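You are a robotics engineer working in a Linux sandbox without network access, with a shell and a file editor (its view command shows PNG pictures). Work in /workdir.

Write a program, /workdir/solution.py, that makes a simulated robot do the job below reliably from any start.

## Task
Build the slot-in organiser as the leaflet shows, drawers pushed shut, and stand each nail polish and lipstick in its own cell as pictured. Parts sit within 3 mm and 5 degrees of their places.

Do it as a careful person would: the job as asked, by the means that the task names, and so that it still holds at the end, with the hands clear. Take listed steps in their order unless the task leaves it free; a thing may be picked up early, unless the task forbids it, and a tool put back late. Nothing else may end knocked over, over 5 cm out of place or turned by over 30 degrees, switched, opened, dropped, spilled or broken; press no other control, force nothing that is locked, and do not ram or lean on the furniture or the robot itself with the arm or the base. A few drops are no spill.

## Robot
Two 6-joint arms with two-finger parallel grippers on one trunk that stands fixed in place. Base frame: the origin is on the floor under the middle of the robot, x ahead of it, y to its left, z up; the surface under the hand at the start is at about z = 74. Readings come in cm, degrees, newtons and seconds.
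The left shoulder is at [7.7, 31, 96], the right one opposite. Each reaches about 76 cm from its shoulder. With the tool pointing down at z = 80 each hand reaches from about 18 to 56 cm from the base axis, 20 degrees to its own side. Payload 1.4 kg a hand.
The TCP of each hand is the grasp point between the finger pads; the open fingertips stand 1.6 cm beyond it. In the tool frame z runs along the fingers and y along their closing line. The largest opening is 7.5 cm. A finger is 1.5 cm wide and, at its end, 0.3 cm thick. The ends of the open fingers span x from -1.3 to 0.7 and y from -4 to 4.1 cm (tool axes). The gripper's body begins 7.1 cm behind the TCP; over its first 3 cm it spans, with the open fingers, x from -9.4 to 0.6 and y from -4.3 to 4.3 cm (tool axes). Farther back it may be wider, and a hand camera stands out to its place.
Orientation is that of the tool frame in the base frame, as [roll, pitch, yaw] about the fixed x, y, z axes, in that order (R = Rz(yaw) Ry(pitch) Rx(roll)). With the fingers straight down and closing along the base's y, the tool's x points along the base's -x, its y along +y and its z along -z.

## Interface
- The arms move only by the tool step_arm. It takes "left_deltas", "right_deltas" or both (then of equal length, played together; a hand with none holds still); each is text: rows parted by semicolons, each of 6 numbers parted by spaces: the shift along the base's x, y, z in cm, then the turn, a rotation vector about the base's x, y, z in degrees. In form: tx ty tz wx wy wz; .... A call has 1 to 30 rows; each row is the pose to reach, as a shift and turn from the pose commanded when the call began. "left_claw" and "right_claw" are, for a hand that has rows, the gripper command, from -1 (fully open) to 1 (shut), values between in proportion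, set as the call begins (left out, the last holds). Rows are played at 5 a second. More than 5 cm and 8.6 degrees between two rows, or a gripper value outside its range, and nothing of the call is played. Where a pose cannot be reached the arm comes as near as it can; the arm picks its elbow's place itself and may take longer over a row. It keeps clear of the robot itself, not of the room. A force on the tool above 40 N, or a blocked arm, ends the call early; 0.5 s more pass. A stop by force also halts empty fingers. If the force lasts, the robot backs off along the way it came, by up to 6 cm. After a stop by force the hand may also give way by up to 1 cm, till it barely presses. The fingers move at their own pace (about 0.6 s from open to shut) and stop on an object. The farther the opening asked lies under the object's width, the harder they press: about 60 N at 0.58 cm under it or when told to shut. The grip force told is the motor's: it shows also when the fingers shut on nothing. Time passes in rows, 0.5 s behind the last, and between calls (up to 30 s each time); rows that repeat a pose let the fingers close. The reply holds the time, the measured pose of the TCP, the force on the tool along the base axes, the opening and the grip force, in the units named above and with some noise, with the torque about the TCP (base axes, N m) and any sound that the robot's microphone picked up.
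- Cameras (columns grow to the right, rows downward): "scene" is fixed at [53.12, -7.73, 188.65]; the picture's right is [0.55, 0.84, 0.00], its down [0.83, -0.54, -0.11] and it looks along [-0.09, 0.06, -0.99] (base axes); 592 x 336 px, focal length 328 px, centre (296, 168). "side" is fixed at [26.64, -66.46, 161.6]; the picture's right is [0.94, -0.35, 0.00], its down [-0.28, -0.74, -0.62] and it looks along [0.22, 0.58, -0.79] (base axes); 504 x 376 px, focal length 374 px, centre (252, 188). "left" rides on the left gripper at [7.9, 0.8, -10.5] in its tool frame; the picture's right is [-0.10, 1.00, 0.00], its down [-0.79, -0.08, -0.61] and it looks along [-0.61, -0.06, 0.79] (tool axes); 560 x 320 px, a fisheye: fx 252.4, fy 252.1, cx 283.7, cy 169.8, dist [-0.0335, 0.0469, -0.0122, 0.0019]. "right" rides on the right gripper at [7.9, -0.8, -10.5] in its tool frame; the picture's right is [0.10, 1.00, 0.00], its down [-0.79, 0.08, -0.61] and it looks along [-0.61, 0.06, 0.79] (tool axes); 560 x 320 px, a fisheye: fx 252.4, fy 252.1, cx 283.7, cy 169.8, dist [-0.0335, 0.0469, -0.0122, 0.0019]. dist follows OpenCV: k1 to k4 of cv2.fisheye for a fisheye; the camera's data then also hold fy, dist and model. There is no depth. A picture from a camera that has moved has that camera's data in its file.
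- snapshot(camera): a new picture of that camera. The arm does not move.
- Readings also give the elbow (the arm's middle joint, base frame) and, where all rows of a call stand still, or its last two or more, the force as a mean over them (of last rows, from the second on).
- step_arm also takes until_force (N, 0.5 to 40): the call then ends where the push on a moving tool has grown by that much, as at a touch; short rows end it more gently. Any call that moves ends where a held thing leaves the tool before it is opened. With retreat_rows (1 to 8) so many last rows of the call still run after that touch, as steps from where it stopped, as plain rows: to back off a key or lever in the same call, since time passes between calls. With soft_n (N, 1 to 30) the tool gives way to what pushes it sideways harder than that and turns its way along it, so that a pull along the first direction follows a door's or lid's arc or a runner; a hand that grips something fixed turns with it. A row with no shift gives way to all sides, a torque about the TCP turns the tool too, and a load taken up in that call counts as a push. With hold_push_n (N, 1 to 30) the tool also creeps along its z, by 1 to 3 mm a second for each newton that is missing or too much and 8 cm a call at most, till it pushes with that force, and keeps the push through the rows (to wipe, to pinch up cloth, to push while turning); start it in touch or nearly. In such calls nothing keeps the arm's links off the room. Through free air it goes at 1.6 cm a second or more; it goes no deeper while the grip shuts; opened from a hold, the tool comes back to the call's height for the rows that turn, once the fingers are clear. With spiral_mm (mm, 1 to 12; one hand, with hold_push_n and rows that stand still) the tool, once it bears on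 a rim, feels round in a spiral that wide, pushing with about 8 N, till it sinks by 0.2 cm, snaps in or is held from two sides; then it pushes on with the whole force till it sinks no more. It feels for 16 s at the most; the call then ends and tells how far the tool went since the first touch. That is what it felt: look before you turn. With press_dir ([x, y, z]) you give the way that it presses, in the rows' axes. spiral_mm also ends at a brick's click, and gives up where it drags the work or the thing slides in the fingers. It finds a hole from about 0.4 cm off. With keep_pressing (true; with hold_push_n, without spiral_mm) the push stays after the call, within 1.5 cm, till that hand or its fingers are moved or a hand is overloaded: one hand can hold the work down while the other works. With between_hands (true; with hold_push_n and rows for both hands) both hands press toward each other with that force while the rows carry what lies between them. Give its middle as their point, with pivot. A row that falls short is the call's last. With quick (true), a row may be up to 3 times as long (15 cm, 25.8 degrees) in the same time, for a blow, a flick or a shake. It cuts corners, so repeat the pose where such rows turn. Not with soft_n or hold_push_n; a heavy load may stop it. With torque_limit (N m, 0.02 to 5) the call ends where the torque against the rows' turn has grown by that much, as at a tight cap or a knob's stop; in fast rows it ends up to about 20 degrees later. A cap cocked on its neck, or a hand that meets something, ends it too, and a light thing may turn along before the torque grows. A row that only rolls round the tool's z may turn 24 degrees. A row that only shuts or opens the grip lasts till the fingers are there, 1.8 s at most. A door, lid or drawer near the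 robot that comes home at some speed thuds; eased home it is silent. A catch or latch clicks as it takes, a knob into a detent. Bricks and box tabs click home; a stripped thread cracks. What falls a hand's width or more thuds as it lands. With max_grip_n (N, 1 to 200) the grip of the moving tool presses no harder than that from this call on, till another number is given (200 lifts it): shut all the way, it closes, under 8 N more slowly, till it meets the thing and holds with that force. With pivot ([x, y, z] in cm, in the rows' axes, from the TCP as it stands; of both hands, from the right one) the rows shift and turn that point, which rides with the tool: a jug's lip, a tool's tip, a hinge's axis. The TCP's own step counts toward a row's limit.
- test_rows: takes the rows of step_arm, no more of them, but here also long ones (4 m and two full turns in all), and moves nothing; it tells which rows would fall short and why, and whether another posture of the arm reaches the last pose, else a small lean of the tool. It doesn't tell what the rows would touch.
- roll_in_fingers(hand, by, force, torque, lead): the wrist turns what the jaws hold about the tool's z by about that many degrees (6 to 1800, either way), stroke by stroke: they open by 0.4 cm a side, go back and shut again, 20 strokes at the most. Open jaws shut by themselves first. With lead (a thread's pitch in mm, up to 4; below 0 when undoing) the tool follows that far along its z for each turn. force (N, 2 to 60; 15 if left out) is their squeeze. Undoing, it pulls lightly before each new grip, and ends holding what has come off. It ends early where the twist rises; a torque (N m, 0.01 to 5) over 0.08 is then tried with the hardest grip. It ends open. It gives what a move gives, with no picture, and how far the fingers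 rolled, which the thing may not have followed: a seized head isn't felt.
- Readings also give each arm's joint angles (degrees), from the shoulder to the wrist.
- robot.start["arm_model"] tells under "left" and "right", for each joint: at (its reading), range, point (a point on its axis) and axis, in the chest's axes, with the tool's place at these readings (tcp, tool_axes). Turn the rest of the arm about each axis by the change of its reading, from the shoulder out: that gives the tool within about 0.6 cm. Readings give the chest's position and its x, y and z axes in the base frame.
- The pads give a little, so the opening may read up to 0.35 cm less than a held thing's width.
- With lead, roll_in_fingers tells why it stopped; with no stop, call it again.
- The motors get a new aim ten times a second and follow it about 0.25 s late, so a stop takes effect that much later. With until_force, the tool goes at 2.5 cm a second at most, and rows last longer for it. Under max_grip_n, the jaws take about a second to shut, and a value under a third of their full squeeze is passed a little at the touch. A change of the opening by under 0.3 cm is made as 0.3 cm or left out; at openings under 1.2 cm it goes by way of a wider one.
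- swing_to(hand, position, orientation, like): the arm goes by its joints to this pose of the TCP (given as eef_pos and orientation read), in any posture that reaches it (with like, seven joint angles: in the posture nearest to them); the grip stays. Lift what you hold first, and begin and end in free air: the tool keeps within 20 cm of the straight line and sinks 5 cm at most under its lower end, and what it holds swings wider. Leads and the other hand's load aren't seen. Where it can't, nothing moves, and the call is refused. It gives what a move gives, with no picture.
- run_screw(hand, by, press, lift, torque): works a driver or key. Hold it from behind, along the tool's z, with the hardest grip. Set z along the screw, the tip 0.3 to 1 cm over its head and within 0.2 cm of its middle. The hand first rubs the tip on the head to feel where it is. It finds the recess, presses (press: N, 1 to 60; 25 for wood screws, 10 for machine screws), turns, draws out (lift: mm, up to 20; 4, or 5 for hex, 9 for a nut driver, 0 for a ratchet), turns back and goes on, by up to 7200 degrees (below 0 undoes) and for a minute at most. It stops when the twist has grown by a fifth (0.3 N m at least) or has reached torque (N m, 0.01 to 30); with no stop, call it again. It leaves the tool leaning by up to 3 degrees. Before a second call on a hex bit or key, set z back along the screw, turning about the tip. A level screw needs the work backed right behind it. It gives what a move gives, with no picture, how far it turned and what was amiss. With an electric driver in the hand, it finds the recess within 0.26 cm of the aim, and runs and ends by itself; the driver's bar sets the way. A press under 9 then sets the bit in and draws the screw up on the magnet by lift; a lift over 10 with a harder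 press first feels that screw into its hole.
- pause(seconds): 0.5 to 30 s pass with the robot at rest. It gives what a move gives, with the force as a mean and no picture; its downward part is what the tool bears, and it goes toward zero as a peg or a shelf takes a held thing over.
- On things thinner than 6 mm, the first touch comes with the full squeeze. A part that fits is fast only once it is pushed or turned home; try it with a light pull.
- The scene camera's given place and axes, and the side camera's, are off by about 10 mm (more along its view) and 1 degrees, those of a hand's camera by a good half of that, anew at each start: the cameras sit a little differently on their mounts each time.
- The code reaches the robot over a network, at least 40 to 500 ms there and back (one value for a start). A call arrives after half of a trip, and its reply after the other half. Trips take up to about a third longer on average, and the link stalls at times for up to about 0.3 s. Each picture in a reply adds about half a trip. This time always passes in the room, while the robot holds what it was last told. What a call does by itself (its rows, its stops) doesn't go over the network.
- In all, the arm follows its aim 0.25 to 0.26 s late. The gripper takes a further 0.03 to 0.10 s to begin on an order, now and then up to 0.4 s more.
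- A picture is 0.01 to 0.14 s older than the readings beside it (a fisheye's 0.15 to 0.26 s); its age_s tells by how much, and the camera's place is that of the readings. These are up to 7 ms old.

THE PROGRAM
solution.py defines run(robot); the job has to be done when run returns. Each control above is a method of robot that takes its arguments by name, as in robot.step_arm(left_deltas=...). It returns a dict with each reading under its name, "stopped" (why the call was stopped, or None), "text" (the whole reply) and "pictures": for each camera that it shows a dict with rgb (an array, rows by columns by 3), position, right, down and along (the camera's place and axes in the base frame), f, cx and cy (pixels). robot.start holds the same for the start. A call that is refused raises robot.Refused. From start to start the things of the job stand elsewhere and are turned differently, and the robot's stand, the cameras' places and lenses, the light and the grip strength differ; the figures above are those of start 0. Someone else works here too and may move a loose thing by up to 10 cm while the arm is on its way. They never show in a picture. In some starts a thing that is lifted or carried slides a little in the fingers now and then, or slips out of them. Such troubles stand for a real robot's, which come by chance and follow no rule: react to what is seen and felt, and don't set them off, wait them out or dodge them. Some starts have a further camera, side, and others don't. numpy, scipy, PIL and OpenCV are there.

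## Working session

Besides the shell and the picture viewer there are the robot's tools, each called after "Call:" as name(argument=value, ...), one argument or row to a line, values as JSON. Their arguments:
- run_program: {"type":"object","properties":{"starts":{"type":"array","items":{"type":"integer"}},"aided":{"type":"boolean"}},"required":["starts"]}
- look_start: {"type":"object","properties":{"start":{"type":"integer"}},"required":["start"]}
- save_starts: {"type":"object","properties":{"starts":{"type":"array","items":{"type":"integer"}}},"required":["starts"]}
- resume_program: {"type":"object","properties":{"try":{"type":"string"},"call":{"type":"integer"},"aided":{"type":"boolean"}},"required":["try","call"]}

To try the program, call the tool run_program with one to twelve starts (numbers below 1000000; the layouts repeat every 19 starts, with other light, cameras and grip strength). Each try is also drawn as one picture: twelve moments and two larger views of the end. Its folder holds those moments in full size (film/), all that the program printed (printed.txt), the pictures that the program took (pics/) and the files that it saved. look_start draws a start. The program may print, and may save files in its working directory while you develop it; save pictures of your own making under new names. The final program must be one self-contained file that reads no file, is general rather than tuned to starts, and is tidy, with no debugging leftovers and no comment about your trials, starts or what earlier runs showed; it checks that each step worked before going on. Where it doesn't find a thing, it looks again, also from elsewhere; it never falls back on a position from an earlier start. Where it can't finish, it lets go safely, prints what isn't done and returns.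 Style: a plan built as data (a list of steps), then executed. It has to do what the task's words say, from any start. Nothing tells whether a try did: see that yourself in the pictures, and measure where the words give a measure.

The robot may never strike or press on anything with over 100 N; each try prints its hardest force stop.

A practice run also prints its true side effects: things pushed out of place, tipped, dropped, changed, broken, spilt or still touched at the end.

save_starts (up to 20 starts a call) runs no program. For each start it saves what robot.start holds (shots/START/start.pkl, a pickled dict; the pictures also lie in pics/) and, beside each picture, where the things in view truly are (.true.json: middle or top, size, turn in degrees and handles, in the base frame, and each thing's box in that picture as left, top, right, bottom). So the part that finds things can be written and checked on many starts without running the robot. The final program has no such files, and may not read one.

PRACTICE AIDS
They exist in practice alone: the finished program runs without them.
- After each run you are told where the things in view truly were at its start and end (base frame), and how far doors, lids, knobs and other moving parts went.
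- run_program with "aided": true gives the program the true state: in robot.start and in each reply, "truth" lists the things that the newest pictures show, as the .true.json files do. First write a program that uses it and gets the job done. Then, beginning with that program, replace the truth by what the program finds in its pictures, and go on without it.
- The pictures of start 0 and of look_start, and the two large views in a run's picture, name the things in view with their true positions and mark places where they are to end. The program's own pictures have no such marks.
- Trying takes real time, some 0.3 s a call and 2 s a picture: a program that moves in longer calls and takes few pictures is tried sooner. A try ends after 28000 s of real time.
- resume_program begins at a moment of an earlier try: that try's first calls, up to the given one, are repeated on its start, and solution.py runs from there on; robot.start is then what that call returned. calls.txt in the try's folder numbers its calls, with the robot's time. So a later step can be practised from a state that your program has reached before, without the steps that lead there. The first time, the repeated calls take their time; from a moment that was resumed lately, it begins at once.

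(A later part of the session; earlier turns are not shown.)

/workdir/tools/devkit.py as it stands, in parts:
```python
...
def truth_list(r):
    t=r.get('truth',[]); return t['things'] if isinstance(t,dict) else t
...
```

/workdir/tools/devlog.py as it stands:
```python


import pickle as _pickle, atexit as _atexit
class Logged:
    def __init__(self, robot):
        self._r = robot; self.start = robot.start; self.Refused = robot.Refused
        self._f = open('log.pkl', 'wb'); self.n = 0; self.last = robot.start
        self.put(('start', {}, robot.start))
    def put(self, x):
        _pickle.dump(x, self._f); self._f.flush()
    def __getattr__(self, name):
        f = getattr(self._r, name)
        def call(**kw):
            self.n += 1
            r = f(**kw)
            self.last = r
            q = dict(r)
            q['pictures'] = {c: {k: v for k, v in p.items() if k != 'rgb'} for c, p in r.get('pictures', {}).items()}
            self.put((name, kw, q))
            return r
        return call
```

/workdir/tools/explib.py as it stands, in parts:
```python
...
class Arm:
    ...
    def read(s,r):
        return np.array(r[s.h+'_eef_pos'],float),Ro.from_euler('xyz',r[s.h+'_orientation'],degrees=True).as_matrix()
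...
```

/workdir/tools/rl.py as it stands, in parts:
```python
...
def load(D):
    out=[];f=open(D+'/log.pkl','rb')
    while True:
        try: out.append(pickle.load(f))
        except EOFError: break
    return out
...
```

Call:
run_program(
  starts=[50,51,52,53,54,55],
  aided=true,
)

```text
start 50: the program ran to its end; ended at 2785 s after 1545 calls; force stops 0; side effects: none; picture: runs/034_start50/film.png
truly, at the start (base frame, cm): organiser base middle [59.9, 2.2, 75.0], turned -108.0 degrees; back panel middle [71.2, 30.9, 77.5], turned -91.0 degrees; side panel middle [66.9, 37.2, 77.5], turned -91.0 degrees; side panel middle [66.7, 24.6, 77.5], turned -91.0 degrees; small drawer middle [42.4, -8.6, 76.2], turned -95.0 degrees; small drawer middle [52.8, -37.9, 76.7], turned -88.0 degrees; top deck middle [65.4, -31.5, 76.2], turned -88.0 degrees; long divider middle [62.4, 31.0, 76.0], turned -91.0 degrees; short divider middle [58.2, 37.0, 76.0], turned -91.0 degrees; short divider middle [58.1, 25.0, 76.0], turned -91.0 degrees; short divider middle [54.0, 31.1, 76.0], turned -91.0 degrees; teal nail polish middle [49.9, -30.3, 78.5], turned 164.0 degrees; yellow nail polish middle [43.8, -23.4, 78.5], turned -88.0 degrees; blue nail polish middle [44.3, -40.8, 78.5], turned -88.0 degrees; green nail polish middle [55.0, -29.5, 78.5], turned -172.0 degrees; red lipstick middle [54.9, 39.5, 78.2], turned 22.0 degrees
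truly, at the end (base frame, cm): organiser base middle [43.6, 0.7, 75.0], turned -91.0 degrees; back panel middle [47.4, 0.6, 77.8], turned -91.0 degrees; side panel middle [52.1, 37.4, 76.7], turned -90.0 degrees; side panel middle [54.0, 24.8, 77.5], turned -90.0 degrees; small drawer middle [53.5, -52.3, 76.2], turned -120.0 degrees; small drawer middle [52.8, -37.9, 76.7], turned -88.0 degrees; top deck middle [65.4, -31.5, 76.2], turned -88.0 degrees; long divider middle [49.8, 31.1, 76.0], turned -90.0 degrees; short divider middle [45.8, 37.2, 76.0], turned -90.0 degrees; short divider middle [45.7, 25.2, 76.0], turned -90.0 degrees; short divider middle [41.6, 31.2, 76.0], turned -90.0 degrees; teal nail polish middle [49.9, -30.3, 78.5], turned 164.0 degrees; yellow nail polish middle [43.8, -23.4, 78.5], turned -88.0 degrees; blue nail polish middle [44.3, -40.8, 78.5], turned -88.0 degrees; green nail polish middle [55.0, -29.5, 78.5], turned -172.0 degrees; red lipstick middle [41.8, 56.6, 77.7], turned -76.0 degrees
DROP back panel c115
F 4 back panel c117 dropped
DROP left side c180
F 5 left side c182 dropped
F 5 left side c382 the left side cannot be taken up
F 5 left side c575 the left side cannot be taken up
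F 5 left side c769 the left side cannot be taken up
F 5 left side c963 the left side cannot be taken up
F 5 left side c1157 the left side cannot be taken up
F 5 left side c1351 the left side cannot be taken up
GAVE UP 5 the left side cannot be taken up

start 51: the program ran to its end; ended at 491 s after 219 calls; force stops 0; side effects: none; picture: runs/034_start51/film.png
truly, at the start (base frame, cm): organiser base middle [49.7, -21.5, 75.0], turned -28.0 degrees; back panel middle [68.7, 16.5, 77.5], turned -90.0 degrees; side panel middle [64.3, 22.8, 77.5], turned -90.0 degrees; side panel middle [64.3, 10.2, 77.5], turned -90.0 degrees; small drawer middle [55.2, -42.5, 76.7], turned -95.0 degrees; small drawer middle [54.2, -54.4, 76.7], turned -95.0 degrees; top deck middle [67.4, -49.6, 76.2], turned -95.0 degrees; long divider middle [59.9, 16.5, 76.0], turned -90.0 degrees; short divider middle [55.7, 22.5, 76.0], turned -90.0 degrees; short divider middle [55.7, 10.5, 76.0], turned -90.0 degrees; short divider middle [51.5, 16.5, 76.0], turned -90.0 degrees; teal nail polish middle [45.9, -50.6, 78.5], turned -95.0 degrees; yellow nail polish middle [47.9, -37.4, 78.5], turned -7.0 degrees; blue nail polish middle [41.6, -39.6, 78.0], turned -33.0 degrees; green nail polish middle [46.4, -44.8, 78.5], turned -95.0 degrees; red lipstick middle [45.3, 19.4, 78.2], turned -90.0 degrees
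truly, at the end (base frame, cm): organiser base middle [47.0, -11.8, 75.0], turned -135.0 degrees; back panel middle [49.7, -14.4, 77.8], turned 45.0 degrees; side panel middle [59.0, 13.1, 75.2], turned -68.0 degrees; side panel middle [49.2, 10.0, 77.5], turned -90.0 degrees; small drawer middle [55.2, -42.5, 76.7], turned -95.0 degrees; small drawer middle [54.2, -54.4, 76.7], turned -95.0 degrees; top deck middle [67.4, -49.6, 76.2], turned -95.0 degrees; long divider middle [45.2, 16.2, 76.0], turned -90.0 degrees; short divider middle [41.0, 22.2, 76.0], turned -90.0 degrees; short divider middle [41.0, 10.2, 76.0], turned -90.0 degrees; short divider middle [36.8, 16.2, 76.0], turned -90.0 degrees; teal nail polish middle [45.9, -50.6, 78.5], turned -95.0 degrees; yellow nail polish middle [40.0, -31.4, 78.0], turned 68.0 degrees; blue nail polish middle [40.0, -39.6, 78.0], turned 42.0 degrees; green nail polish middle [46.4, -44.8, 78.5], turned -95.0 degrees; red lipstick middle [30.6, 19.1, 78.2], turned -90.0 degrees
DROP back panel c130
F 4 back panel c132 dropped
F 4 back panel c158 the back panel is not where it was
DROP left side c206
F 5 left side c208 dropped
F 5 left side c216 the left side lies out of reach
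F 5 left side c217 the left side lies out of reach
F 5 left side c219 the left side lies out of reach
F 5 left side c219 the left side lies out of reach
F 5 left side c219 the left side lies out of reach
F 5 left side c219 the left side lies out of reach
GAVE UP 5 the left side lies out of reach

start 52: the program ran to its end; ended at 295 s after 118 calls; force stops 0; side effects: none; picture: runs/034_start52/film.png
truly, at the start (base frame, cm): organiser base middle [55.4, -10.1, 75.0], turned -65.0 degrees; back panel middle [63.7, 21.5, 77.5], turned -90.0 degrees; side panel middle [59.3, 27.8, 77.5], turned -90.0 degrees; side panel middle [59.3, 15.2, 77.5], turned -90.0 degrees; small drawer middle [48.9, -38.5, 76.7], turned -88.0 degrees; small drawer middle [49.9, -52.8, 76.7], turned 7.0 degrees; top deck middle [62.0, -44.0, 76.2], turned -88.0 degrees; long divider middle [54.9, 21.5, 76.0], turned -90.0 degrees; short divider middle [50.7, 27.5, 76.0], turned -90.0 degrees; short divider middle [50.7, 15.5, 76.0], turned -90.0 degrees; short divider middle [46.5, 21.5, 76.0], turned -90.0 degrees; teal nail polish middle [40.7, -47.7, 78.5], turned -88.0 degrees; yellow nail polish middle [38.0, -22.7, 78.0], turned -136.0 degrees; blue nail polish middle [34.2, -54.9, 78.0], turned 162.0 degrees; green nail polish middle [35.1, -43.5, 78.0], turned 132.0 degrees; red lipstick middle [54.8, 7.2, 77.7], turned -21.0 degrees
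truly, at the end (base frame, cm): organiser base middle [40.8, -5.9, 75.0], turned -104.0 degrees; back panel middle [54.9, 19.1, 77.6], turned -90.0 degrees; side panel middle [52.0, 27.2, 77.5], turned -90.0 degrees; side panel middle [52.1, 14.6, 77.5], turned -89.0 degrees; small drawer middle [48.9, -38.5, 76.7], turned -88.0 degrees; small drawer middle [49.9, -52.8, 76.7], turned 7.0 degrees; top deck middle [62.0, -44.0, 76.2], turned -88.0 degrees; long divider middle [47.6, 20.8, 76.0], turned -90.0 degrees; short divider middle [43.4, 26.8, 76.0], turned -90.0 degrees; short divider middle [43.5, 14.8, 76.0], turned -89.0 degrees; short divider middle [39.2, 20.8, 76.0], turned -90.0 degrees; teal nail polish middle [40.7, -47.7, 78.5], turned -88.0 degrees; yellow nail polish middle [38.0, -22.7, 78.0], turned -136.0 degrees; blue nail polish middle [34.2, -54.9, 78.0], turned 162.0 degrees; green nail polish middle [35.1, -43.5, 78.0], turned 132.0 degrees; red lipstick middle [47.9, 42.2, 77.7], turned 9.0 degrees
DROP back panel c79
F 4 back panel c81 dropped
F 4 back panel c114 the fingers did not shut on the back panel
F 4 back panel c115 the back panel lies out of reach
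F 4 back panel c118 the back panel lies out of reach
F 4 back panel c118 the back panel lies out of reach
F 4 back panel c118 the back panel lies out of reach
F 4 back panel c118 the back panel lies out of reach
GAVE UP 4 the back panel lies out of reach

start 53: the program ran to its end; ended at 1701 s after 736 calls; force stops 0; side effects: org back is still touched; picture: runs/034_start53/film.png
truly, at the start (base frame, cm): organiser base middle [53.4, -21.4, 75.0], turned -74.0 degrees; back panel middle [58.7, 11.5, 77.5], turned -90.0 degrees; side panel middle [54.3, 17.8, 77.5], turned -90.0 degrees; side panel middle [54.3, 5.2, 77.5], turned -90.0 degrees; small drawer middle [33.3, -27.6, 76.2], turned 57.0 degrees; small drawer middle [43.1, -57.3, 76.7], turned -89.0 degrees; top deck middle [55.8, -51.1, 76.2], turned -89.0 degrees; long divider middle [49.9, 11.5, 76.0], turned -90.0 degrees; short divider middle [45.7, 17.5, 76.0], turned -90.0 degrees; short divider middle [45.7, 5.5, 76.0], turned -90.0 degrees; short divider middle [41.5, 11.5, 76.0], turned -90.0 degrees; teal nail polish middle [39.3, -49.7, 78.5], turned 159.0 degrees; yellow nail polish middle [36.4, -40.6, 78.5], turned -77.0 degrees; blue nail polish middle [41.2, -65.9, 78.0], turned 30.0 degrees; green nail polish middle [34.4, -48.5, 78.5], turned -89.0 degrees; red lipstick middle [40.7, 19.0, 78.2], turned -54.0 degrees
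truly, at the end (base frame, cm): organiser base middle [40.4, -15.9, 75.0], turned -134.0 degrees; back panel middle [29.6, 20.7, 89.1], turned -60.0 degrees; side panel middle [40.3, 17.9, 77.5], turned -89.0 degrees; side panel middle [40.4, 5.3, 77.5], turned -89.0 degrees; small drawer middle [51.1, -69.8, 76.2], turned -90.0 degrees; small drawer middle [43.1, -57.3, 76.7], turned -89.0 degrees; top deck middle [55.8, -51.1, 76.2], turned -89.0 degrees; long divider middle [36.0, 11.6, 76.0], turned -89.0 degrees; short divider middle [31.7, 17.5, 76.0], turned -89.0 degrees; short divider middle [31.8, 5.5, 76.0], turned -89.0 degrees; short divider middle [27.6, 11.5, 76.0], turned -89.0 degrees; teal nail polish middle [39.3, -49.7, 78.5], turned 159.0 degrees; yellow nail polish middle [36.4, -40.6, 78.5], turned -77.0 degrees; blue nail polish middle [41.2, -65.9, 78.0], turned 30.0 degrees; green nail polish middle [34.4, -48.5, 78.5], turned -89.0 degrees; red lipstick middle [26.7, 19.0, 78.2], turned -54.0 degrees
DROP back panel c116
F 4 back panel c118 dropped
F 4 back panel c130 the back panel is not where it was
F 4 back panel c169 the back panel is not where it was
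F 4 back panel c280 the back panel cannot be carried to its place
F 4 back panel c394 the back panel cannot be carried to its place
F 4 back panel c508 the back panel cannot be carried to its place
F 4 back panel c622 the back panel cannot be carried to its place
GAVE UP 4 the back panel cannot be carried to its place

start 54: the program ran to its end; ended at 536 s after 239 calls; force stops 0; side effects: none; picture: runs/034_start54/film.png
truly, at the start (base frame, cm): organiser base middle [53.5, -10.2, 75.0], turned -134.0 degrees; back panel middle [63.7, 21.5, 77.5], turned -90.0 degrees; side panel middle [59.3, 27.8, 77.5], turned -90.0 degrees; side panel middle [59.3, 15.2, 77.5], turned -90.0 degrees; small drawer middle [47.7, -35.5, 76.7], turned -90.0 degrees; small drawer middle [47.7, -47.5, 76.7], turned -90.0 degrees; top deck middle [60.5, -41.5, 76.2], turned -90.0 degrees; long divider middle [54.9, 21.5, 76.0], turned -90.0 degrees; short divider middle [50.7, 27.5, 76.0], turned -90.0 degrees; short divider middle [50.7, 15.5, 76.0], turned -90.0 degrees; short divider middle [46.5, 21.5, 76.0], turned -90.0 degrees; teal nail polish middle [39.1, -44.4, 78.5], turned -90.0 degrees; yellow nail polish middle [37.8, -21.6, 78.0], turned 47.0 degrees; blue nail polish middle [40.5, -56.3, 78.0], turned 30.0 degrees; green nail polish middle [39.1, -38.6, 78.5], turned -90.0 degrees; red lipstick middle [34.2, 35.8, 77.7], turned -49.0 degrees
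truly, at the end (base frame, cm): organiser base middle [40.8, -4.5, 75.0], turned -91.0 degrees; back panel middle [44.5, -4.5, 77.8], turned -91.0 degrees; side panel middle [41.1, 4.4, 77.8], turned -1.0 degrees; side panel middle [40.7, -13.3, 77.8], turned -1.0 degrees; small drawer middle [47.7, -35.5, 76.7], turned -90.0 degrees; small drawer middle [47.7, -47.5, 76.7], turned -90.0 degrees; top deck middle [60.5, -41.5, 76.2], turned -90.0 degrees; long divider middle [47.8, 21.8, 76.0], turned -90.0 degrees; short divider middle [43.6, 27.7, 76.0], turned -90.0 degrees; short divider middle [43.6, 15.7, 76.0], turned -90.0 degrees; short divider middle [39.4, 21.7, 76.0], turned -90.0 degrees; teal nail polish middle [39.1, -44.4, 78.5], turned -90.0 degrees; yellow nail polish middle [38.0, -23.6, 78.0], turned -164.0 degrees; blue nail polish middle [40.5, -56.3, 78.0], turned 30.0 degrees; green nail polish middle [39.1, -38.6, 78.5], turned -90.0 degrees; red lipstick middle [40.2, 53.2, 77.7], turned 27.0 degrees
F 2 base c32 the base is not where it was
DROP back panel c117
F 4 back panel c119 dropped
DROP left side c165
F 5 left side c167 dropped
done to 7

start 55: the program ran to its end; ended at 257 s after 96 calls; force stops 0; side effects: none; picture: runs/034_start55/film.png
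truly, at the start (base frame, cm): organiser base middle [54.4, -6.6, 75.0], turned -157.0 degrees; back panel middle [63.7, 31.5, 77.5], turned -90.0 degrees; side panel middle [59.3, 37.8, 77.5], turned -90.0 degrees; side panel middle [59.3, 25.2, 77.5], turned -90.0 degrees; small drawer middle [49.8, -26.5, 76.7], turned -86.0 degrees; small drawer middle [50.6, -38.5, 76.7], turned -86.0 degrees; top deck middle [63.0, -31.7, 76.2], turned -86.0 degrees; long divider middle [54.9, 31.5, 76.0], turned -90.0 degrees; short divider middle [50.7, 37.5, 76.0], turned -90.0 degrees; short divider middle [50.7, 25.5, 76.0], turned -90.0 degrees; short divider middle [46.5, 31.5, 76.0], turned -90.0 degrees; teal nail polish middle [34.0, -45.5, 78.0], turned 155.0 degrees; yellow nail polish middle [37.5, -7.2, 78.0], turned -50.0 degrees; blue nail polish middle [42.1, -41.7, 78.5], turned -86.0 degrees; green nail polish middle [41.4, -30.2, 78.5], turned -86.0 degrees; red lipstick middle [45.2, 42.9, 78.2], turned 21.0 degrees
truly, at the end (base frame, cm): organiser base middle [40.7, 2.5, 75.0], turned -92.0 degrees; back panel middle [55.3, 29.3, 77.1], turned -90.0 degrees; side panel middle [53.4, 37.5, 77.5], turned -90.0 degrees; side panel middle [53.3, 24.9, 77.5], turned -90.0 degrees; small drawer middle [49.8, -26.5, 76.7], turned -86.0 degrees; small drawer middle [50.6, -38.5, 76.7], turned -86.0 degrees; top deck middle [63.0, -31.7, 76.2], turned -86.0 degrees; long divider middle [49.4, 31.2, 76.0], turned -90.0 degrees; short divider middle [45.2, 37.2, 76.0], turned -90.0 degrees; short divider middle [45.1, 25.2, 76.0], turned -90.0 degrees; short divider middle [41.0, 31.2, 76.0], turned -90.0 degrees; teal nail polish middle [34.0, -45.5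, 78.0], turned 155.0 degrees; yellow nail polish middle [42.1, 55.2, 78.0], turned -140.0 degrees; blue nail polish middle [42.1, -41.7, 78.5], turned -86.0 degrees; green nail polish middle [41.4, -30.2, 78.5], turned -86.0 degrees; red lipstick middle [39.7, 42.6, 78.2], turned 21.0 degrees
DROP back panel c81
F 4 back panel c83 dropped
F 4 back panel c93 the back panel lies out of reach
F 4 back panel c94 the back panel lies out of reach
F 4 back panel c96 the back panel lies out of reach
F 4 back panel c96 the back panel lies out of reach
F 4 back panel c96 the back panel lies out of reach
F 4 back panel c96 the back panel lies out of reach
GAVE UP 4 the back panel lies out of reach
```

```bash
cd /workdir; for s in 50 51 52 53 55; do echo "== $s"; grep -h "EXAMINED\|SEIZE\|HAND_OVER\|DRAW_OUT\|DROP\|FAILED\|PARK" runs/034_start$s/dev.txt | cut -c1-150 | awk '/DROP/{on=1} on' | head -14; done; ls runs/034_start50/film | head -20
```

```text
== 50
  DROP back panel 11 [52.3 8.4 87.5]
FAILED dropped
  EXAMINED True bacpan c[53.1 7.8 74.4] yaw 88 tilt 90 err[-0.1 0.6 0.1] true yaw -92.0 tilt 90 z 74.0-74.7/[74.0, 74.6]
  SEIZE left ways 1 cost 4.0 [-7.5 -0.3 3.0] tool tilt 0
  HAND_OVER
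  SEIZE right ways 0 cost 1.6 [-3.0 0.0 4.0] tool tilt 54
  SEIZE left ways 0 cost 2.1 [-2.5 0.0 4.0] tool tilt 8
  DROP left side 3 [53.8 37.9 85.0]
FAILED dropped
  EXAMINED True lefsid c[51.7 38.1 76.7] yaw -90 tilt 64 err[-0.4 0.7 0.0] true yaw -90.0 tilt 64 z 75.2-78.3/[75.1, 78.3]
  SEIZE left ways 0 cost 1.4 [0.0 0.0 5.2] tool tilt 5
  SEIZE left ways 0 cost 1.2 [0.0 0.0 5.2] tool tilt 0
  SEIZE left ways 0 cost 1.9 [0.0 0.0 5.2] tool tilt 10
  SEIZE left ways 0 cost 1.1 [0.0 0.0 5.2] tool tilt 5
== 51
  DROP back panel 4 [56.9 8.1 81.9]
FAILED dropped
  EXAMINED True bacpan c[53.7 8.0 75.8] yaw 82 tilt 86 err[0.0 -0.2 0.0] true yaw -99.0 tilt 86 z 75.3-76.4/[75.1, 76.4]
  SEIZE left ways 1 cost 4.0 [-7.5 -0.9 3.0] tool tilt 9
  HAND_OVER
  SEIZE right ways 0 cost 0.9 [0.0 0.0 4.0] tool tilt 57
FAILED the back panel is not where it was
  HAND_OVER
  SEIZE right ways 0 cost 0.9 [0.0 0.0 4.0] tool tilt 69
  SEIZE left ways 0 cost 10.6 [0.0 0.0 4.0] tool tilt 41
  DROP left side 6 [54.6 11.0 84.7]
FAILED dropped
  EXAMINED True lefsid c[76.3 28.5 77.2] yaw 2 tilt 152 err[17.3 15.4 2.0] true yaw -68.0 tilt 100 z 74.1-80.4/[74.0, 76.3]
  DRAW_OUT
== 52
  DROP back panel 3 [56.1 19.3 83.4]
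FAILED dropped
  EXAMINED True bacpan c[73.7 -13.6 75.9] yaw 81 tilt 133 err[18.8 -32.7 -1.7] true yaw -90.0 tilt 34 z 73.4-78.4/[75.0, 80.3]
  SEIZE right ways 2 cost 10.4 [0.0 0.0 1.1] tool tilt 60
FAILED the fingers did not shut on the back panel
  DRAW_OUT
FAILED the back panel lies out of reach
  DRAW_OUT
FAILED the back panel lies out of reach
  DRAW_OUT
FAILED the back panel lies out of reach
  DRAW_OUT
FAILED the back panel lies out of reach
  DRAW_OUT
== 53
  DROP back panel 2 [45.8 9.1 80.1]
FAILED dropped
  EXAMINED True bacpan c[49.7 8.4 75.2] yaw 88 tilt 103 err[-0.0 -0.0 0.1] true yaw -92.0 tilt 104 z 74.1-76.2/[74.0, 76.2]
  SEIZE left ways 1 cost 6.9 [-4.0 0.3 3.0] tool tilt 13
FAILED the back panel is not where it was
  EXAMINED True bacpan c[55.9 12.9 74.2] yaw 90 tilt 90 err[0.0 0.0 -0.1] true yaw -90.0 tilt 90 z 73.9-74.6/[74.0, 74.6]
  SEIZE left ways 1 cost 7.0 [-4.0 -0.2 3.0] tool tilt 8
  HAND_OVER
  SEIZE right ways 2 cost 25.0 [-9.2 0.0 3.0] tool tilt 70
  HAND_OVER
  SEIZE left ways 2 cost 25.0 [-7.5 0.0 1.1] tool tilt 40
  HAND_OVER
FAILED the back panel is not where it was
  HAND_OVER
== 55
  DROP back panel 3 [57.7 29.9 83.6]
FAILED dropped
  EXAMINED True bacpan c[69.8 47.6 78.5] yaw -3 tilt 167 err[14.5 18.3 1.4] true yaw -90.0 tilt 35 z 74.6-82.4/[74.4, 79.7]
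  DRAW_OUT
FAILED the back panel lies out of reach
  DRAW_OUT
FAILED the back panel lies out of reach
  DRAW_OUT
FAILED the back panel lies out of reach
  DRAW_OUT
FAILED the back panel lies out of reach
  DRAW_OUT
FAILED the back panel lies out of reach
  DRAW_OUT
00_0s.png
01_56s.png
02_145s.png
03_236s.png
04_380s.png
05_725s.png
06_897s.png
07_1227s.png
08_1512s.png
09_1865s.png
10_2550s.png
11_2785s.png
```

```bash
cd /workdir && for s in 51 52 55; do echo "== $s"; ls runs/034_start$s/state_f*; awk '/DROP (left side|back panel)/{n++} n>='$([ $s = 51 ] && echo 2 || echo 1) runs/034_start$s/dev.txt | grep "^  L\|EXAM" | cut -c1-70 | head -12; ls runs/034_start$s/pics | tail -12 | tr '\n' ' '; done
```

```text
== 51
runs/034_start51/state_f4_0.txt
runs/034_start51/state_f4_1.txt
runs/034_start51/state_f5_0.txt
runs/034_start51/state_f5_1.txt
runs/034_start51/state_f5_2.txt
runs/034_start51/state_f5_3.txt
runs/034_start51/state_f5_4.txt
runs/034_start51/state_f5_5.txt
runs/034_start51/state_f5_6.txt
  L211 0.2s l[0.04 0.04 -0.12 -0.1 0.3 0.2] | lefsid 0.00/22 bacpan 0.
  L214 0.2s l[-0.04 0.10 0.15 0.3 0.2 0.5] | rac 0.64/62 rigsid 0.97/5
  L216 0.2s l[-0.17 -0.11 0.14 0.3 0.3 0.4] | rac 0.57/66 rigsid 0.61/
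  EXAMINED True lefsid c[76.3 28.5 77.2] yaw 2 tilt 152 err[17.3 15.4 
  L217 0.1s l[0.01 0.01 0.01 -0.0 -0.0 0.0] | rac 0.54/66 rigsid 0.61/
  L217w 0.2s l[0.04 0.02 0.03 0.0 -0.1 -0.0] | rac 0.54/66 rigsid 0.60
  L218 0.1s l[0.01 0.00 0.01 0.0 -0.0 -0.0] | rac 0.60/66 rigsid 0.64/
236_left.json 236_left.png 247_left.json 247_left.png 250_left.json 250_left.png 253_left.json 253_left.png 254_left.json 254_left.png 255_left.json 255_left.png == 52
runs/034_start52/state_f4_0.txt
runs/034_start52/state_f4_1.txt
runs/034_start52/state_f4_2.txt
runs/034_start52/state_f4_3.txt
runs/034_start52/state_f4_4.txt
runs/034_start52/state_f4_5.txt
runs/034_start52/state_f4_6.txt
  L84 0.2s l[-0.03 0.15 -0.01 -0.0 0.4 0.2] | bacpan 0.62/113 rigsid 1
  L87 0.2s l[-0.21 -0.05 -0.33 1.7 0.9 1.4] | rigsid 1.00/47 londiv 0.
  L89 0.2s l[-0.03 0.11 -0.67 -1.5 0.7 1.6] | rigsid 0.94/73 londiv 0.
  L91 0.0s l[0.48 -0.64 -0.23 0.4 0.3 0.7] | rac 0.73/29 rigsid 0.58/2
  L91w 0.1s l[0.06 -0.50 -0.08 1.5 1.9 3.1] | rac 0.70/29 rigsid 0.62/
  EXAMINED True bacpan c[73.7 -13.6 75.9] yaw 81 tilt 133 err[18.8 -32
  L94 0.1s r[-0.00 0.60 -0.13 0.3 0.6 1.6] | bacpan 0.99/55
  L96 0.1s r[-0.18 -0.10 -0.40 0.1 0.1 -0.3] | bacpan 0.76/144
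  L98 0.1s r[-0.02 -0.05 -0.08 -0.4 0.1 0.0] | bacpan 0.76/145
  L104 0.1s r[0.04 -0.03 0.00 -0.3 0.2 0.1] | bacpan 0.77/147
  L110 0.1s r[0.01 0.02 -0.01 0.2 0.0 -0.0] | bacpan 0.76/138
  L115 0.1s r[0.03 -0.02 0.00 -0.2 0.1 -0.0] | bacpan 0.77/150
122_right.json 122_right.png 125_right.json 125_right.png 131_right.json 131_right.png 138_right.json 138_right.png 143_right.json 143_right.png 144_right.json 144_right.png == 55
runs/034_start55/state_f4_0.txt
runs/034_start55/state_f4_1.txt
runs/034_start55/state_f4_2.txt
runs/034_start55/state_f4_3.txt
runs/034_start55/state_f4_4.txt
runs/034_start55/state_f4_5.txt
runs/034_start55/state_f4_6.txt
  L86 0.2s l[0.19 0.22 -0.02 0.2 0.3 0.1] | bacpan 0.62/88 rigsid 0.55
  L89 0.2s l[0.25 0.33 0.35 -1.2 -0.4 -0.3] | rigsid 0.75/38 rac 0.93/
  L91 0.2s l[-0.03 0.02 0.10 -1.0 -0.8 -0.4] | rigsid 0.92/60 lefsid 0
  L93 0.3s l[0.04 -0.16 -0.15 0.4 0.1 -0.3] | rigsid 0.55/52 lefsid 0.
  EXAMINED True bacpan c[69.8 47.6 78.5] yaw -3 tilt 167 err[14.5 18.3
  L94 0.2s l[-0.00 -0.04 -0.02 0.0 -0.0 0.0] | purlip 0.12/21 rigsid 0
  L95 0.2s l[-0.01 -0.01 0.01 -0.0 0.0 0.0] | purlip 0.13/21 rigsid 0.
106_left.json 106_left.png 109_left.json 109_left.png 112_left.json 112_left.png 114_left.json 114_left.png 115_left.json 115_left.png 117_left.json 117_left.png 
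```

```bash
cd /workdir && cat tools/mont.py | head -20; ls runs/034_start52/pics/*.png | sed 's/.*\///' | tr '\n' ' '; echo; ls runs/034_start55/pics/*.png | sed 's/.*\///' | tail -9| tr '\n' ' '; cat tools/rl.py | head -30
```

```text
import sys,cv2,numpy as np
# usage: mont.py out scale cols rot files...
out,sc,cols,rot=sys.argv[1],float(sys.argv[2]),int(sys.argv[3]),int(sys.argv[4])
ims=[]
for f in sys.argv[5:]:
    im=cv2.imread(f)
    if im is None: continue
    if rot: im=im[::-1,::-1].copy()
    im=cv2.resize(im,None,fx=sc,fy=sc,interpolation=cv2.INTER_CUBIC if sc>1 else cv2.INTER_AREA)
    cv2.putText(im,f.split('/')[-1][:-4],(5,18),0,0.55,(0,255,255),2)
    ims.append(im)
H=max(i.shape[0] for i in ims);W=max(i.shape[1] for i in ims)
ims=[np.pad(i,((0,H-i.shape[0]),(0,W-i.shape[1]),(0,0))) for i in ims]
while len(ims)%cols: ims.append(ims[0]*0)
cv2.imwrite(out,np.vstack([np.hstack(ims[i:i+cols]) for i in range(0,len(ims),cols)]))
000_left.png 000_right.png 000_scene.png 000_side.png 001_left.png 005_scene.png 008_left.png 011_right.png 013_right.png 017_right.png 019_right.png 022_left.png 026_left.png 033_left.png 040_left.png 043_right.png 046_right.png 056_right.png 060_left.png 064_left.png 071_left.png 078_left.png 081_left.png 084_left.png 093_left.png 095_left.png 097_left.png 108_left.png 111_left.png 114_left.png 116_left.png 120_right.png 122_right.png 125_right.png 131_right.png 138_right.png 143_right.png 144_right.png 
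088_left.png 092_left.png 094_left.png 106_left.png 109_left.png 112_left.png 114_left.png 115_left.png 117_left.png import pickle,cv2,json,numpy as np
def load(D):
    out=[];f=open(D+'/log.pkl','rb')
    while True:
        try: out.append(pickle.load(f))
        except EOFError: break
    return out
def picdata(D,n,cam):
    d=json.load(open(f'{D}/pics/{n:03d}_{cam}.json')); d['rgb']=cv2.imread(f'{D}/pics/{n:03d}_{cam}.png')[:,:,::-1]
    return d
def plot(series,out,W=1500,h=170):
    ims=[]
    cols=[(200,0,0),(0,0,220),(0,150,0),(0,140,200),(150,0,150)]
    for name,ys in series:
        im=np.full((h,W,3),255,np.uint8); lo=min(np.nanmin(y) for y in ys); hi=max(np.nanmax(y) for y in ys)+1e-9
        if lo<0<hi: cv2.line(im,(0,int(h-8-(0-lo)/(hi-lo)*(h-16))),(W,int(h-8-(0-lo)/(hi-lo)*(h-16))),(200,200,200))
        for y,c in zip(ys,cols):
            pts=np.c_[np.linspace(60,W-10,len(y)),h-8-(np.array(y)-lo)/(hi-lo)*(h-16)].astype(np.int32)
            cv2.polylines(im,[pts],False,c,1,cv2.LINE_AA)
            for p in pts: cv2.circle(im,tuple(int(x) for x in p),2,c,-1)
        cv2.putText(im,'%.2f'%hi,(2,14),0,.45,(0,0,0));cv2.putText(im,'%.2f'%lo,(2,h-4),0,.45,(0,0,0));cv2.putText(im,name,(2,h//2),0,.5,(0,0,0)); im[-1]=0
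        ims.append(im)
    cv2.imwrite(out,np.vstack(ims))
import glob,os
def picfiles(D,L=None):
    L=L or load(D)
    fs=sorted((f for f in glob.glob(D+'/pics/*.png') if not os.path.basename(f).startswith('000_')),key=lambda f:int(os.path.basename(f).split('_')[0]))
    ns=[n for n,(name,kw,r) in enumerate(L) if name=='snapshot']
    return dict(zip(ns,fs[len(fs)-len(ns):] if len(fs)>=len(ns) else fs))
def getpic(D,L,n,files=None):
```

```bash
cd /workdir && python3 tools/mont.py v/a.png 0.9 3 1 runs/034_start52/pics/{111,114,116}_left.png runs/034_start55/pics/{109,112,114}_left.png runs/034_start51/pics/{247,250,253}_left.png
```

```text
(no output)
```

View /workdir/v/a.png

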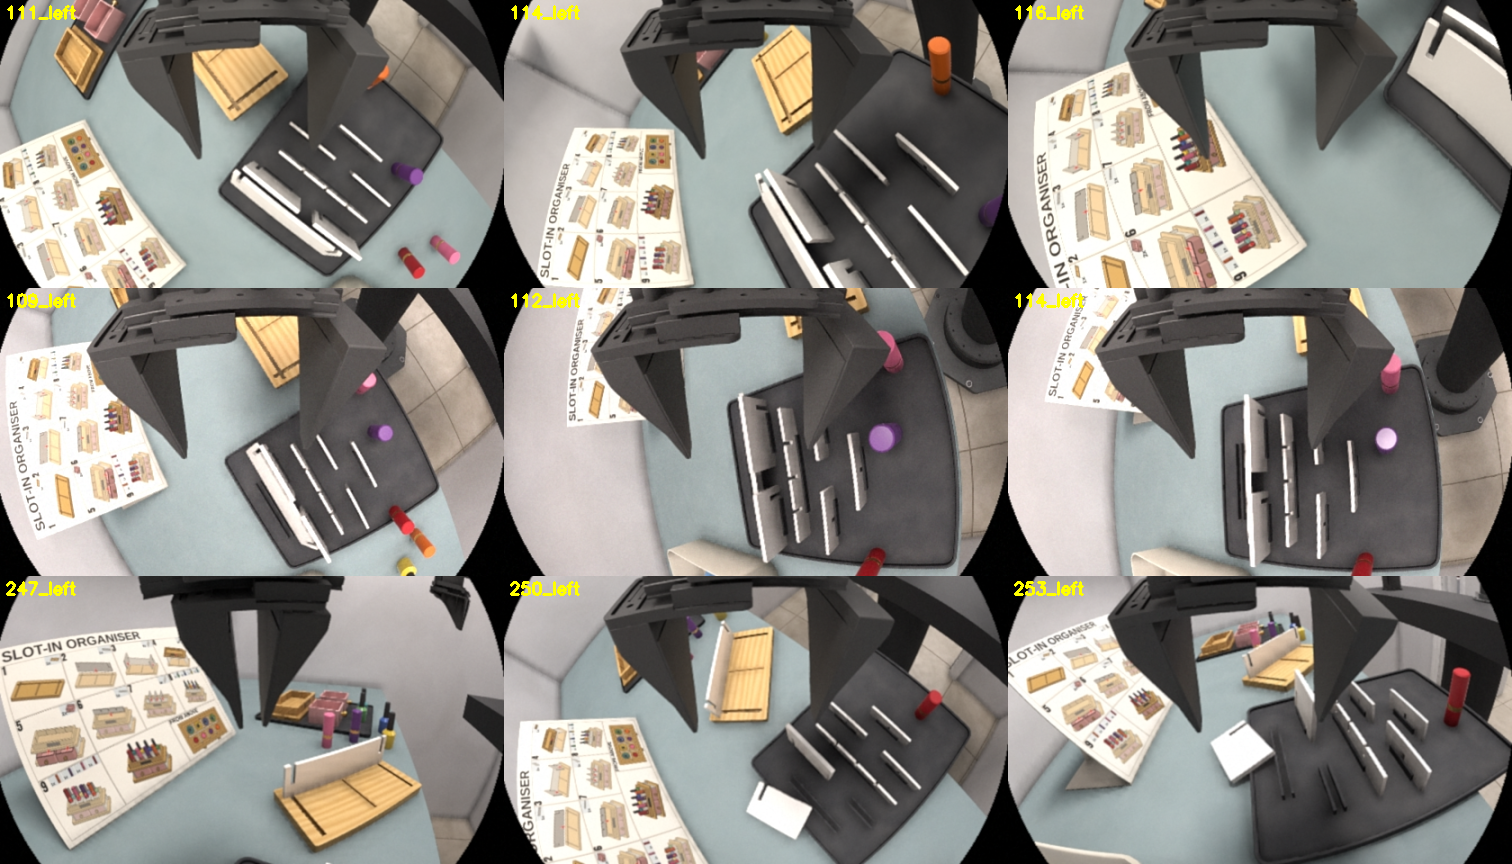

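```bash
cd /workdir && V=1 python3 tools/ex.py 034_start51 f5_0 "left side" 214 214,216 2>&1 | cut -c1-200;  V=1 python3 tools/ex.py 034_start52 f4_0 "back panel" 87 87,89 2>&1 | cut -c1-200; grep -n "def told" -A14 tools/devlog.py tools/devkit.py | cut -c1-220; cat tools/st.py | head -30
```

```text
Traceback (most recent call last):
  File "/workdir/tools/ex.py", line 27, in <module>
    for g in sys.argv[4:]: replay(*sys.argv[1:4],[int(k) for k in g.split(',')],os.environ.get('V'))
                           ~~~~~~^^^^^^^^^^^^^^^^^^^^^^^^^^^^^^^^^^^^^^^^^^^^^^^^^^^^^^^^^^^^^^^^^^^
  File "/workdir/tools/ex.py", line 10, in replay
    (cam,p),=pics(run,n-off).items(); a=getattr(w,cam); p.balance(np.median(w.tints[cam],0)); r=reading(L,n-off)
             ~~~~^^^^^^^^^^^
  File "<string>", line 10, in pics
  File "/workdir/tools/rl.py", line 32, in getpic
    cam=L[n][1]['camera']; d=dict(L[n][2]['pictures'][cam]); d['rgb']=cv2.imread(files[n])[:,:,::-1]
        ~~~~~~~^^^^^^^^^^
KeyError: 'camera'
Traceback (most recent call last):
  File "/workdir/tools/ex.py", line 27, in <module>
    for g in sys.argv[4:]: replay(*sys.argv[1:4],[int(k) for k in g.split(',')],os.environ.get('V'))
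                           ~~~~~~^^^^^^^^^^^^^^^^^^^^^^^^^^^^^^^^^^^^^^^^^^^^^^^^^^^^^^^^^^^^^^^^^^^
  File "/workdir/tools/ex.py", line 10, in replay
    (cam,p),=pics(run,n-off).items(); a=getattr(w,cam); p.balance(np.median(w.tints[cam],0)); r=reading(L,n-off)
             ~~~~^^^^^^^^^^^
  File "<string>", line 10, in pics
  File "/workdir/tools/rl.py", line 32, in getpic
    cam=L[n][1]['camera']; d=dict(L[n][2]['pictures'][cam]); d['rgb']=cv2.imread(files[n])[:,:,::-1]
        ~~~~~~~^^^^^^^^^^
KeyError: 'camera'
tools/devkit.py:91:def told(x,w):
tools/devkit.py-92-    out='%s c%s yaw %.0f tilt %.0f'%(short(x.name),f(x.centre,1),yaw_of(x.T),tilt_of(x.T)); key=x.name.split()[-1] if 'back' not in x.name else 'back'
tools/devkit.py-93-    cand=[t for t in truth_list(w.robot.last) if key in t['name'] and 'centre' in t]
tools/devkit.py-94-    if cand:
tools/devkit.py-95-        t=min(cand,key=lambda t:np.linalg.norm(x.centre-t['centre'])); z=apply(x.T,corners(x.shape.hull))[:,2]
tools/devkit.py-96-        out+=' err%s true yaw %s tilt %s z %.1f-%.1f/%s'%(f(x.centre-t['centre'],1),t.get('yaw'),t.get('tilt'),z.min(),z.max(),t.get('foot_top_z'))
tools/devkit.py-97-    return out
tools/devkit.py-98-def examine(w,x):
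tools/devkit.py-99-    r=_exam0(w,x); dev('  EXAMINED',r,told(x,w)); return r
tools/devkit.py-100-def draw_out(w,x): dev('  DRAW_OUT'); return _draw0(w,x)
tools/devkit.py-101-def hand_over(w,x): dev('  HAND_OVER'); return _ho0(w,x)
tools/devkit.py-102-def seize(w,x,h):
tools/devkit.py-103-    dev('  SEIZE',h.arm.name,'ways %d cost %.1f'%(([GRASPS[x.shape]]+RESCUES[x.shape]).index(h.ways),h.cost),f(h.ways.spots[h.index][:3,3],1),'tool tilt %.0f'%(180-tilt_of(x.T@h.take@h.ways.taken[h.in
"""helpers to load a dumped state"""
import sys,os,glob
sys.path.insert(0,'/workdir/tools'); os.makedirs('/tmp/st',exist_ok=True); os.chdir('/tmp/st')
for _f in sorted(glob.glob('/workdir/src/*.py'))+['/workdir/tools/devlog.py','/workdir/tools/devkit.py']: exec(compile(open(_f).read(),_f,'exec'))
class Rb: n=0; last={}
def state(run,tag): return undump(Rb(),open('/workdir/runs/'+run+'/state_%s.txt'%tag).read().split('\n')[1])
from rl import load,picfiles,getpic
def pics(run,*ns):
    D='/workdir/runs/'+run; L=load(D); F=picfiles(D,L); out={}
    for n in ns: out[L[n][1]['camera']]=Picture(getpic(D,L,n,F))
    return out
def relook(w,run,ns,things):
    P=pics(run,*ns); d={}
    for cam,p in P.items():
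        a=getattr(w,cam); p.balance(np.median(w.tints[cam],0)); a.read=p.T@inv(a.given_mount); d[a]=p
    return Sight(w,d,things)
def show(s): print(' '.join('%s%s'%(a.name[0],f(offset(a.T,s.nodes[a].T))) for a in s.views),'|',' '.join('%s %.2f/%d'%(short(x.name),*s.alone[x]) for x in s.things if s.alone[x][1]>3))
```

```bash
cd /workdir && cat > /tmp/t.py <<'EOF'
exec(open('/workdir/tools/st.py').read())
L=load('/workdir/runs/034_start52')
print([(n,e[1]['camera']) for n,e in enumerate(L) if e[0]=='snapshot'][-12:])
for t in truth_list(L[86][2]):
    if 'back' in t['name'] or 'lip' in t['name']: print({k:v for k,v in t.items() if k!='box'})
EOF
python3 /tmp/t.py; grep -n "def truth_list" -A8 tools/dev*.py | cut -c1-200; grep -n "def dump" -A22 tools/dev*.py | cut -c1-240
```

```text
[(75, 'left'), (84, 'left'), (87, 'left'), (89, 'left'), (91, 'left'), (94, 'right'), (96, 'right'), (98, 'right'), (104, 'right'), (110, 'right'), (115, 'right'), (116, 'right')]
{'name': 'back panel', 'centre': [54.9, 19.1, 77.6], 'size': [20.2, 0.6, 6.0], 'yaw': -90.0, 'tilt': 34, 'foot_top_z': [75.0, 80.3]}
{'name': 'red lipstick', 'centre': [47.9, 42.2, 77.7], 'size': [2.2, 2.2, 7.4], 'yaw': 9.0, 'tilt': 0, 'foot_top_z': [74.0, 81.4]}
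tools/devkit.py:41:def truth_list(r):
tools/devkit.py-42-    t=r.get('truth',[]); return t['things'] if isinstance(t,dict) else t
tools/devkit.py-43-_send0=World._send
tools/devkit.py-44-def _send(self,a,rows,claw):
tools/devkit.py-45-    try: _send0(self,a,rows,claw)
tools/devkit.py-46-    finally:
tools/devkit.py-47-        r=self.robot.last
tools/devkit.py-48-        extra=[l[:110] for l in r['text'].split('\n') if l and not l.startswith(('time_s','left_','right_','chest','left joints','right joints'))]
tools/devkit.py-49-        dev('    c%d t%.0f %s n%d at%s off%s F%s w%.2f/%.0f'%(self.robot.n,r['time_s'],a.name[0],len(rows),f(a.read[:3,3],1),f(np.r_[a.read[:3,3]-a.aim[:3,3],rotvec(a.read[:3,:3]@a.
tools/devkit.py:59:def dump(w):
tools/devkit.py-60-    nm=lambda x:x and x.name
tools/devkit.py-61-    d=dict(things={x.name:{k:(nm(v) if k=='on' else v) for k,v in x.__dict__.items() if k not in('shape','balls','weight','middle','ways')}|{'wi':([GRASPS.get(x.shape)]+RESCUES.get(x.shape,[])).index(x.ways)} for x in w.t
tools/devkit.py-62-       arms={a.name:{k:(nm(v) if k=='holds' else v) for k,v in a.__dict__.items() if k!='lens'} for a in w.arms},
tools/devkit.py-63-       fx=[(x.shape.boxes,x.at) for x in w.fixtures],rest={k:v for k,v in w.__dict__.items() if k not in('robot','left','right','arms','things','fixtures','lost')},lost=[x.name for x in w.lost])
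tools/devkit.py-64-    return _b64.b64encode(_zlib.compress(_pickle.dumps(d))).decode()
tools/devkit.py-65-WALL=66.
tools/devkit.py-66-def undump(robot,s):
tools/devkit.py-67-    d=_pickle.loads(_zlib.decompress(_b64.b64decode(s))); w=World.__new__(World); w.robot=robot; w.__dict__.update(d['rest'])
tools/devkit.py-68-    w.things={n:Thing(n,sh) for n,sh in SHAPES.items()}; w.left,w.right=w.arms=[Arm.__new__(Arm),Arm.__new__(Arm)]
tools/devkit.py-69-    by={**w.things,'left':w.left,'right':w.right,None:None}
tools/devkit.py-70-    for n,v in d['things'].items():
tools/devkit.py-71-        x=w.things[n]; x.__dict__.update(v,on=by[v['on']]); x.ways=([GRASPS.get(x.shape)]+RESCUES.get(x.shape,[]))[v.get('wi',0)]
tools/devkit.py-72-    for n,v in d['arms'].items(): by[n].__dict__.update(v,holds=by[v['holds']]); by[n].__dict__.setdefault('wall',WALL if n=='left' else WALL-160)
tools/devkit.py-73-    for a in w.arms:
tools/devkit.py-74-        if 'error' in a.__dict__: a.looks,a.errors,a.adrift=a.seen_at[None],a.__dict__.pop('error')[None],False
tools/devkit.py-75-    w.lost=[w.things[n] for n in d.get('lost',[])]
tools/devkit.py-76-    w.fixtures=[]
tools/devkit.py-77-    for h,T in d['fx']: w.fixtures.append(Thing('fixture',Solid('white',list(np.reshape(h,(-1,2,3))),spacing=9))); w.fixtures[-1].put(None,T,np.zeros(6))
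tools/devkit.py-78-    return w
tools/devkit.py-79-def mark(w,tag):
tools/devkit.py-80-    open('state_%s.txt'%tag,'w').write('%d\n%s'%(w.robot.n,dump(w))); dev('== %s call %d cpu %.0f'%(tag,w.robot.n,_time.process_time()))
tools/devkit.py-81-
```

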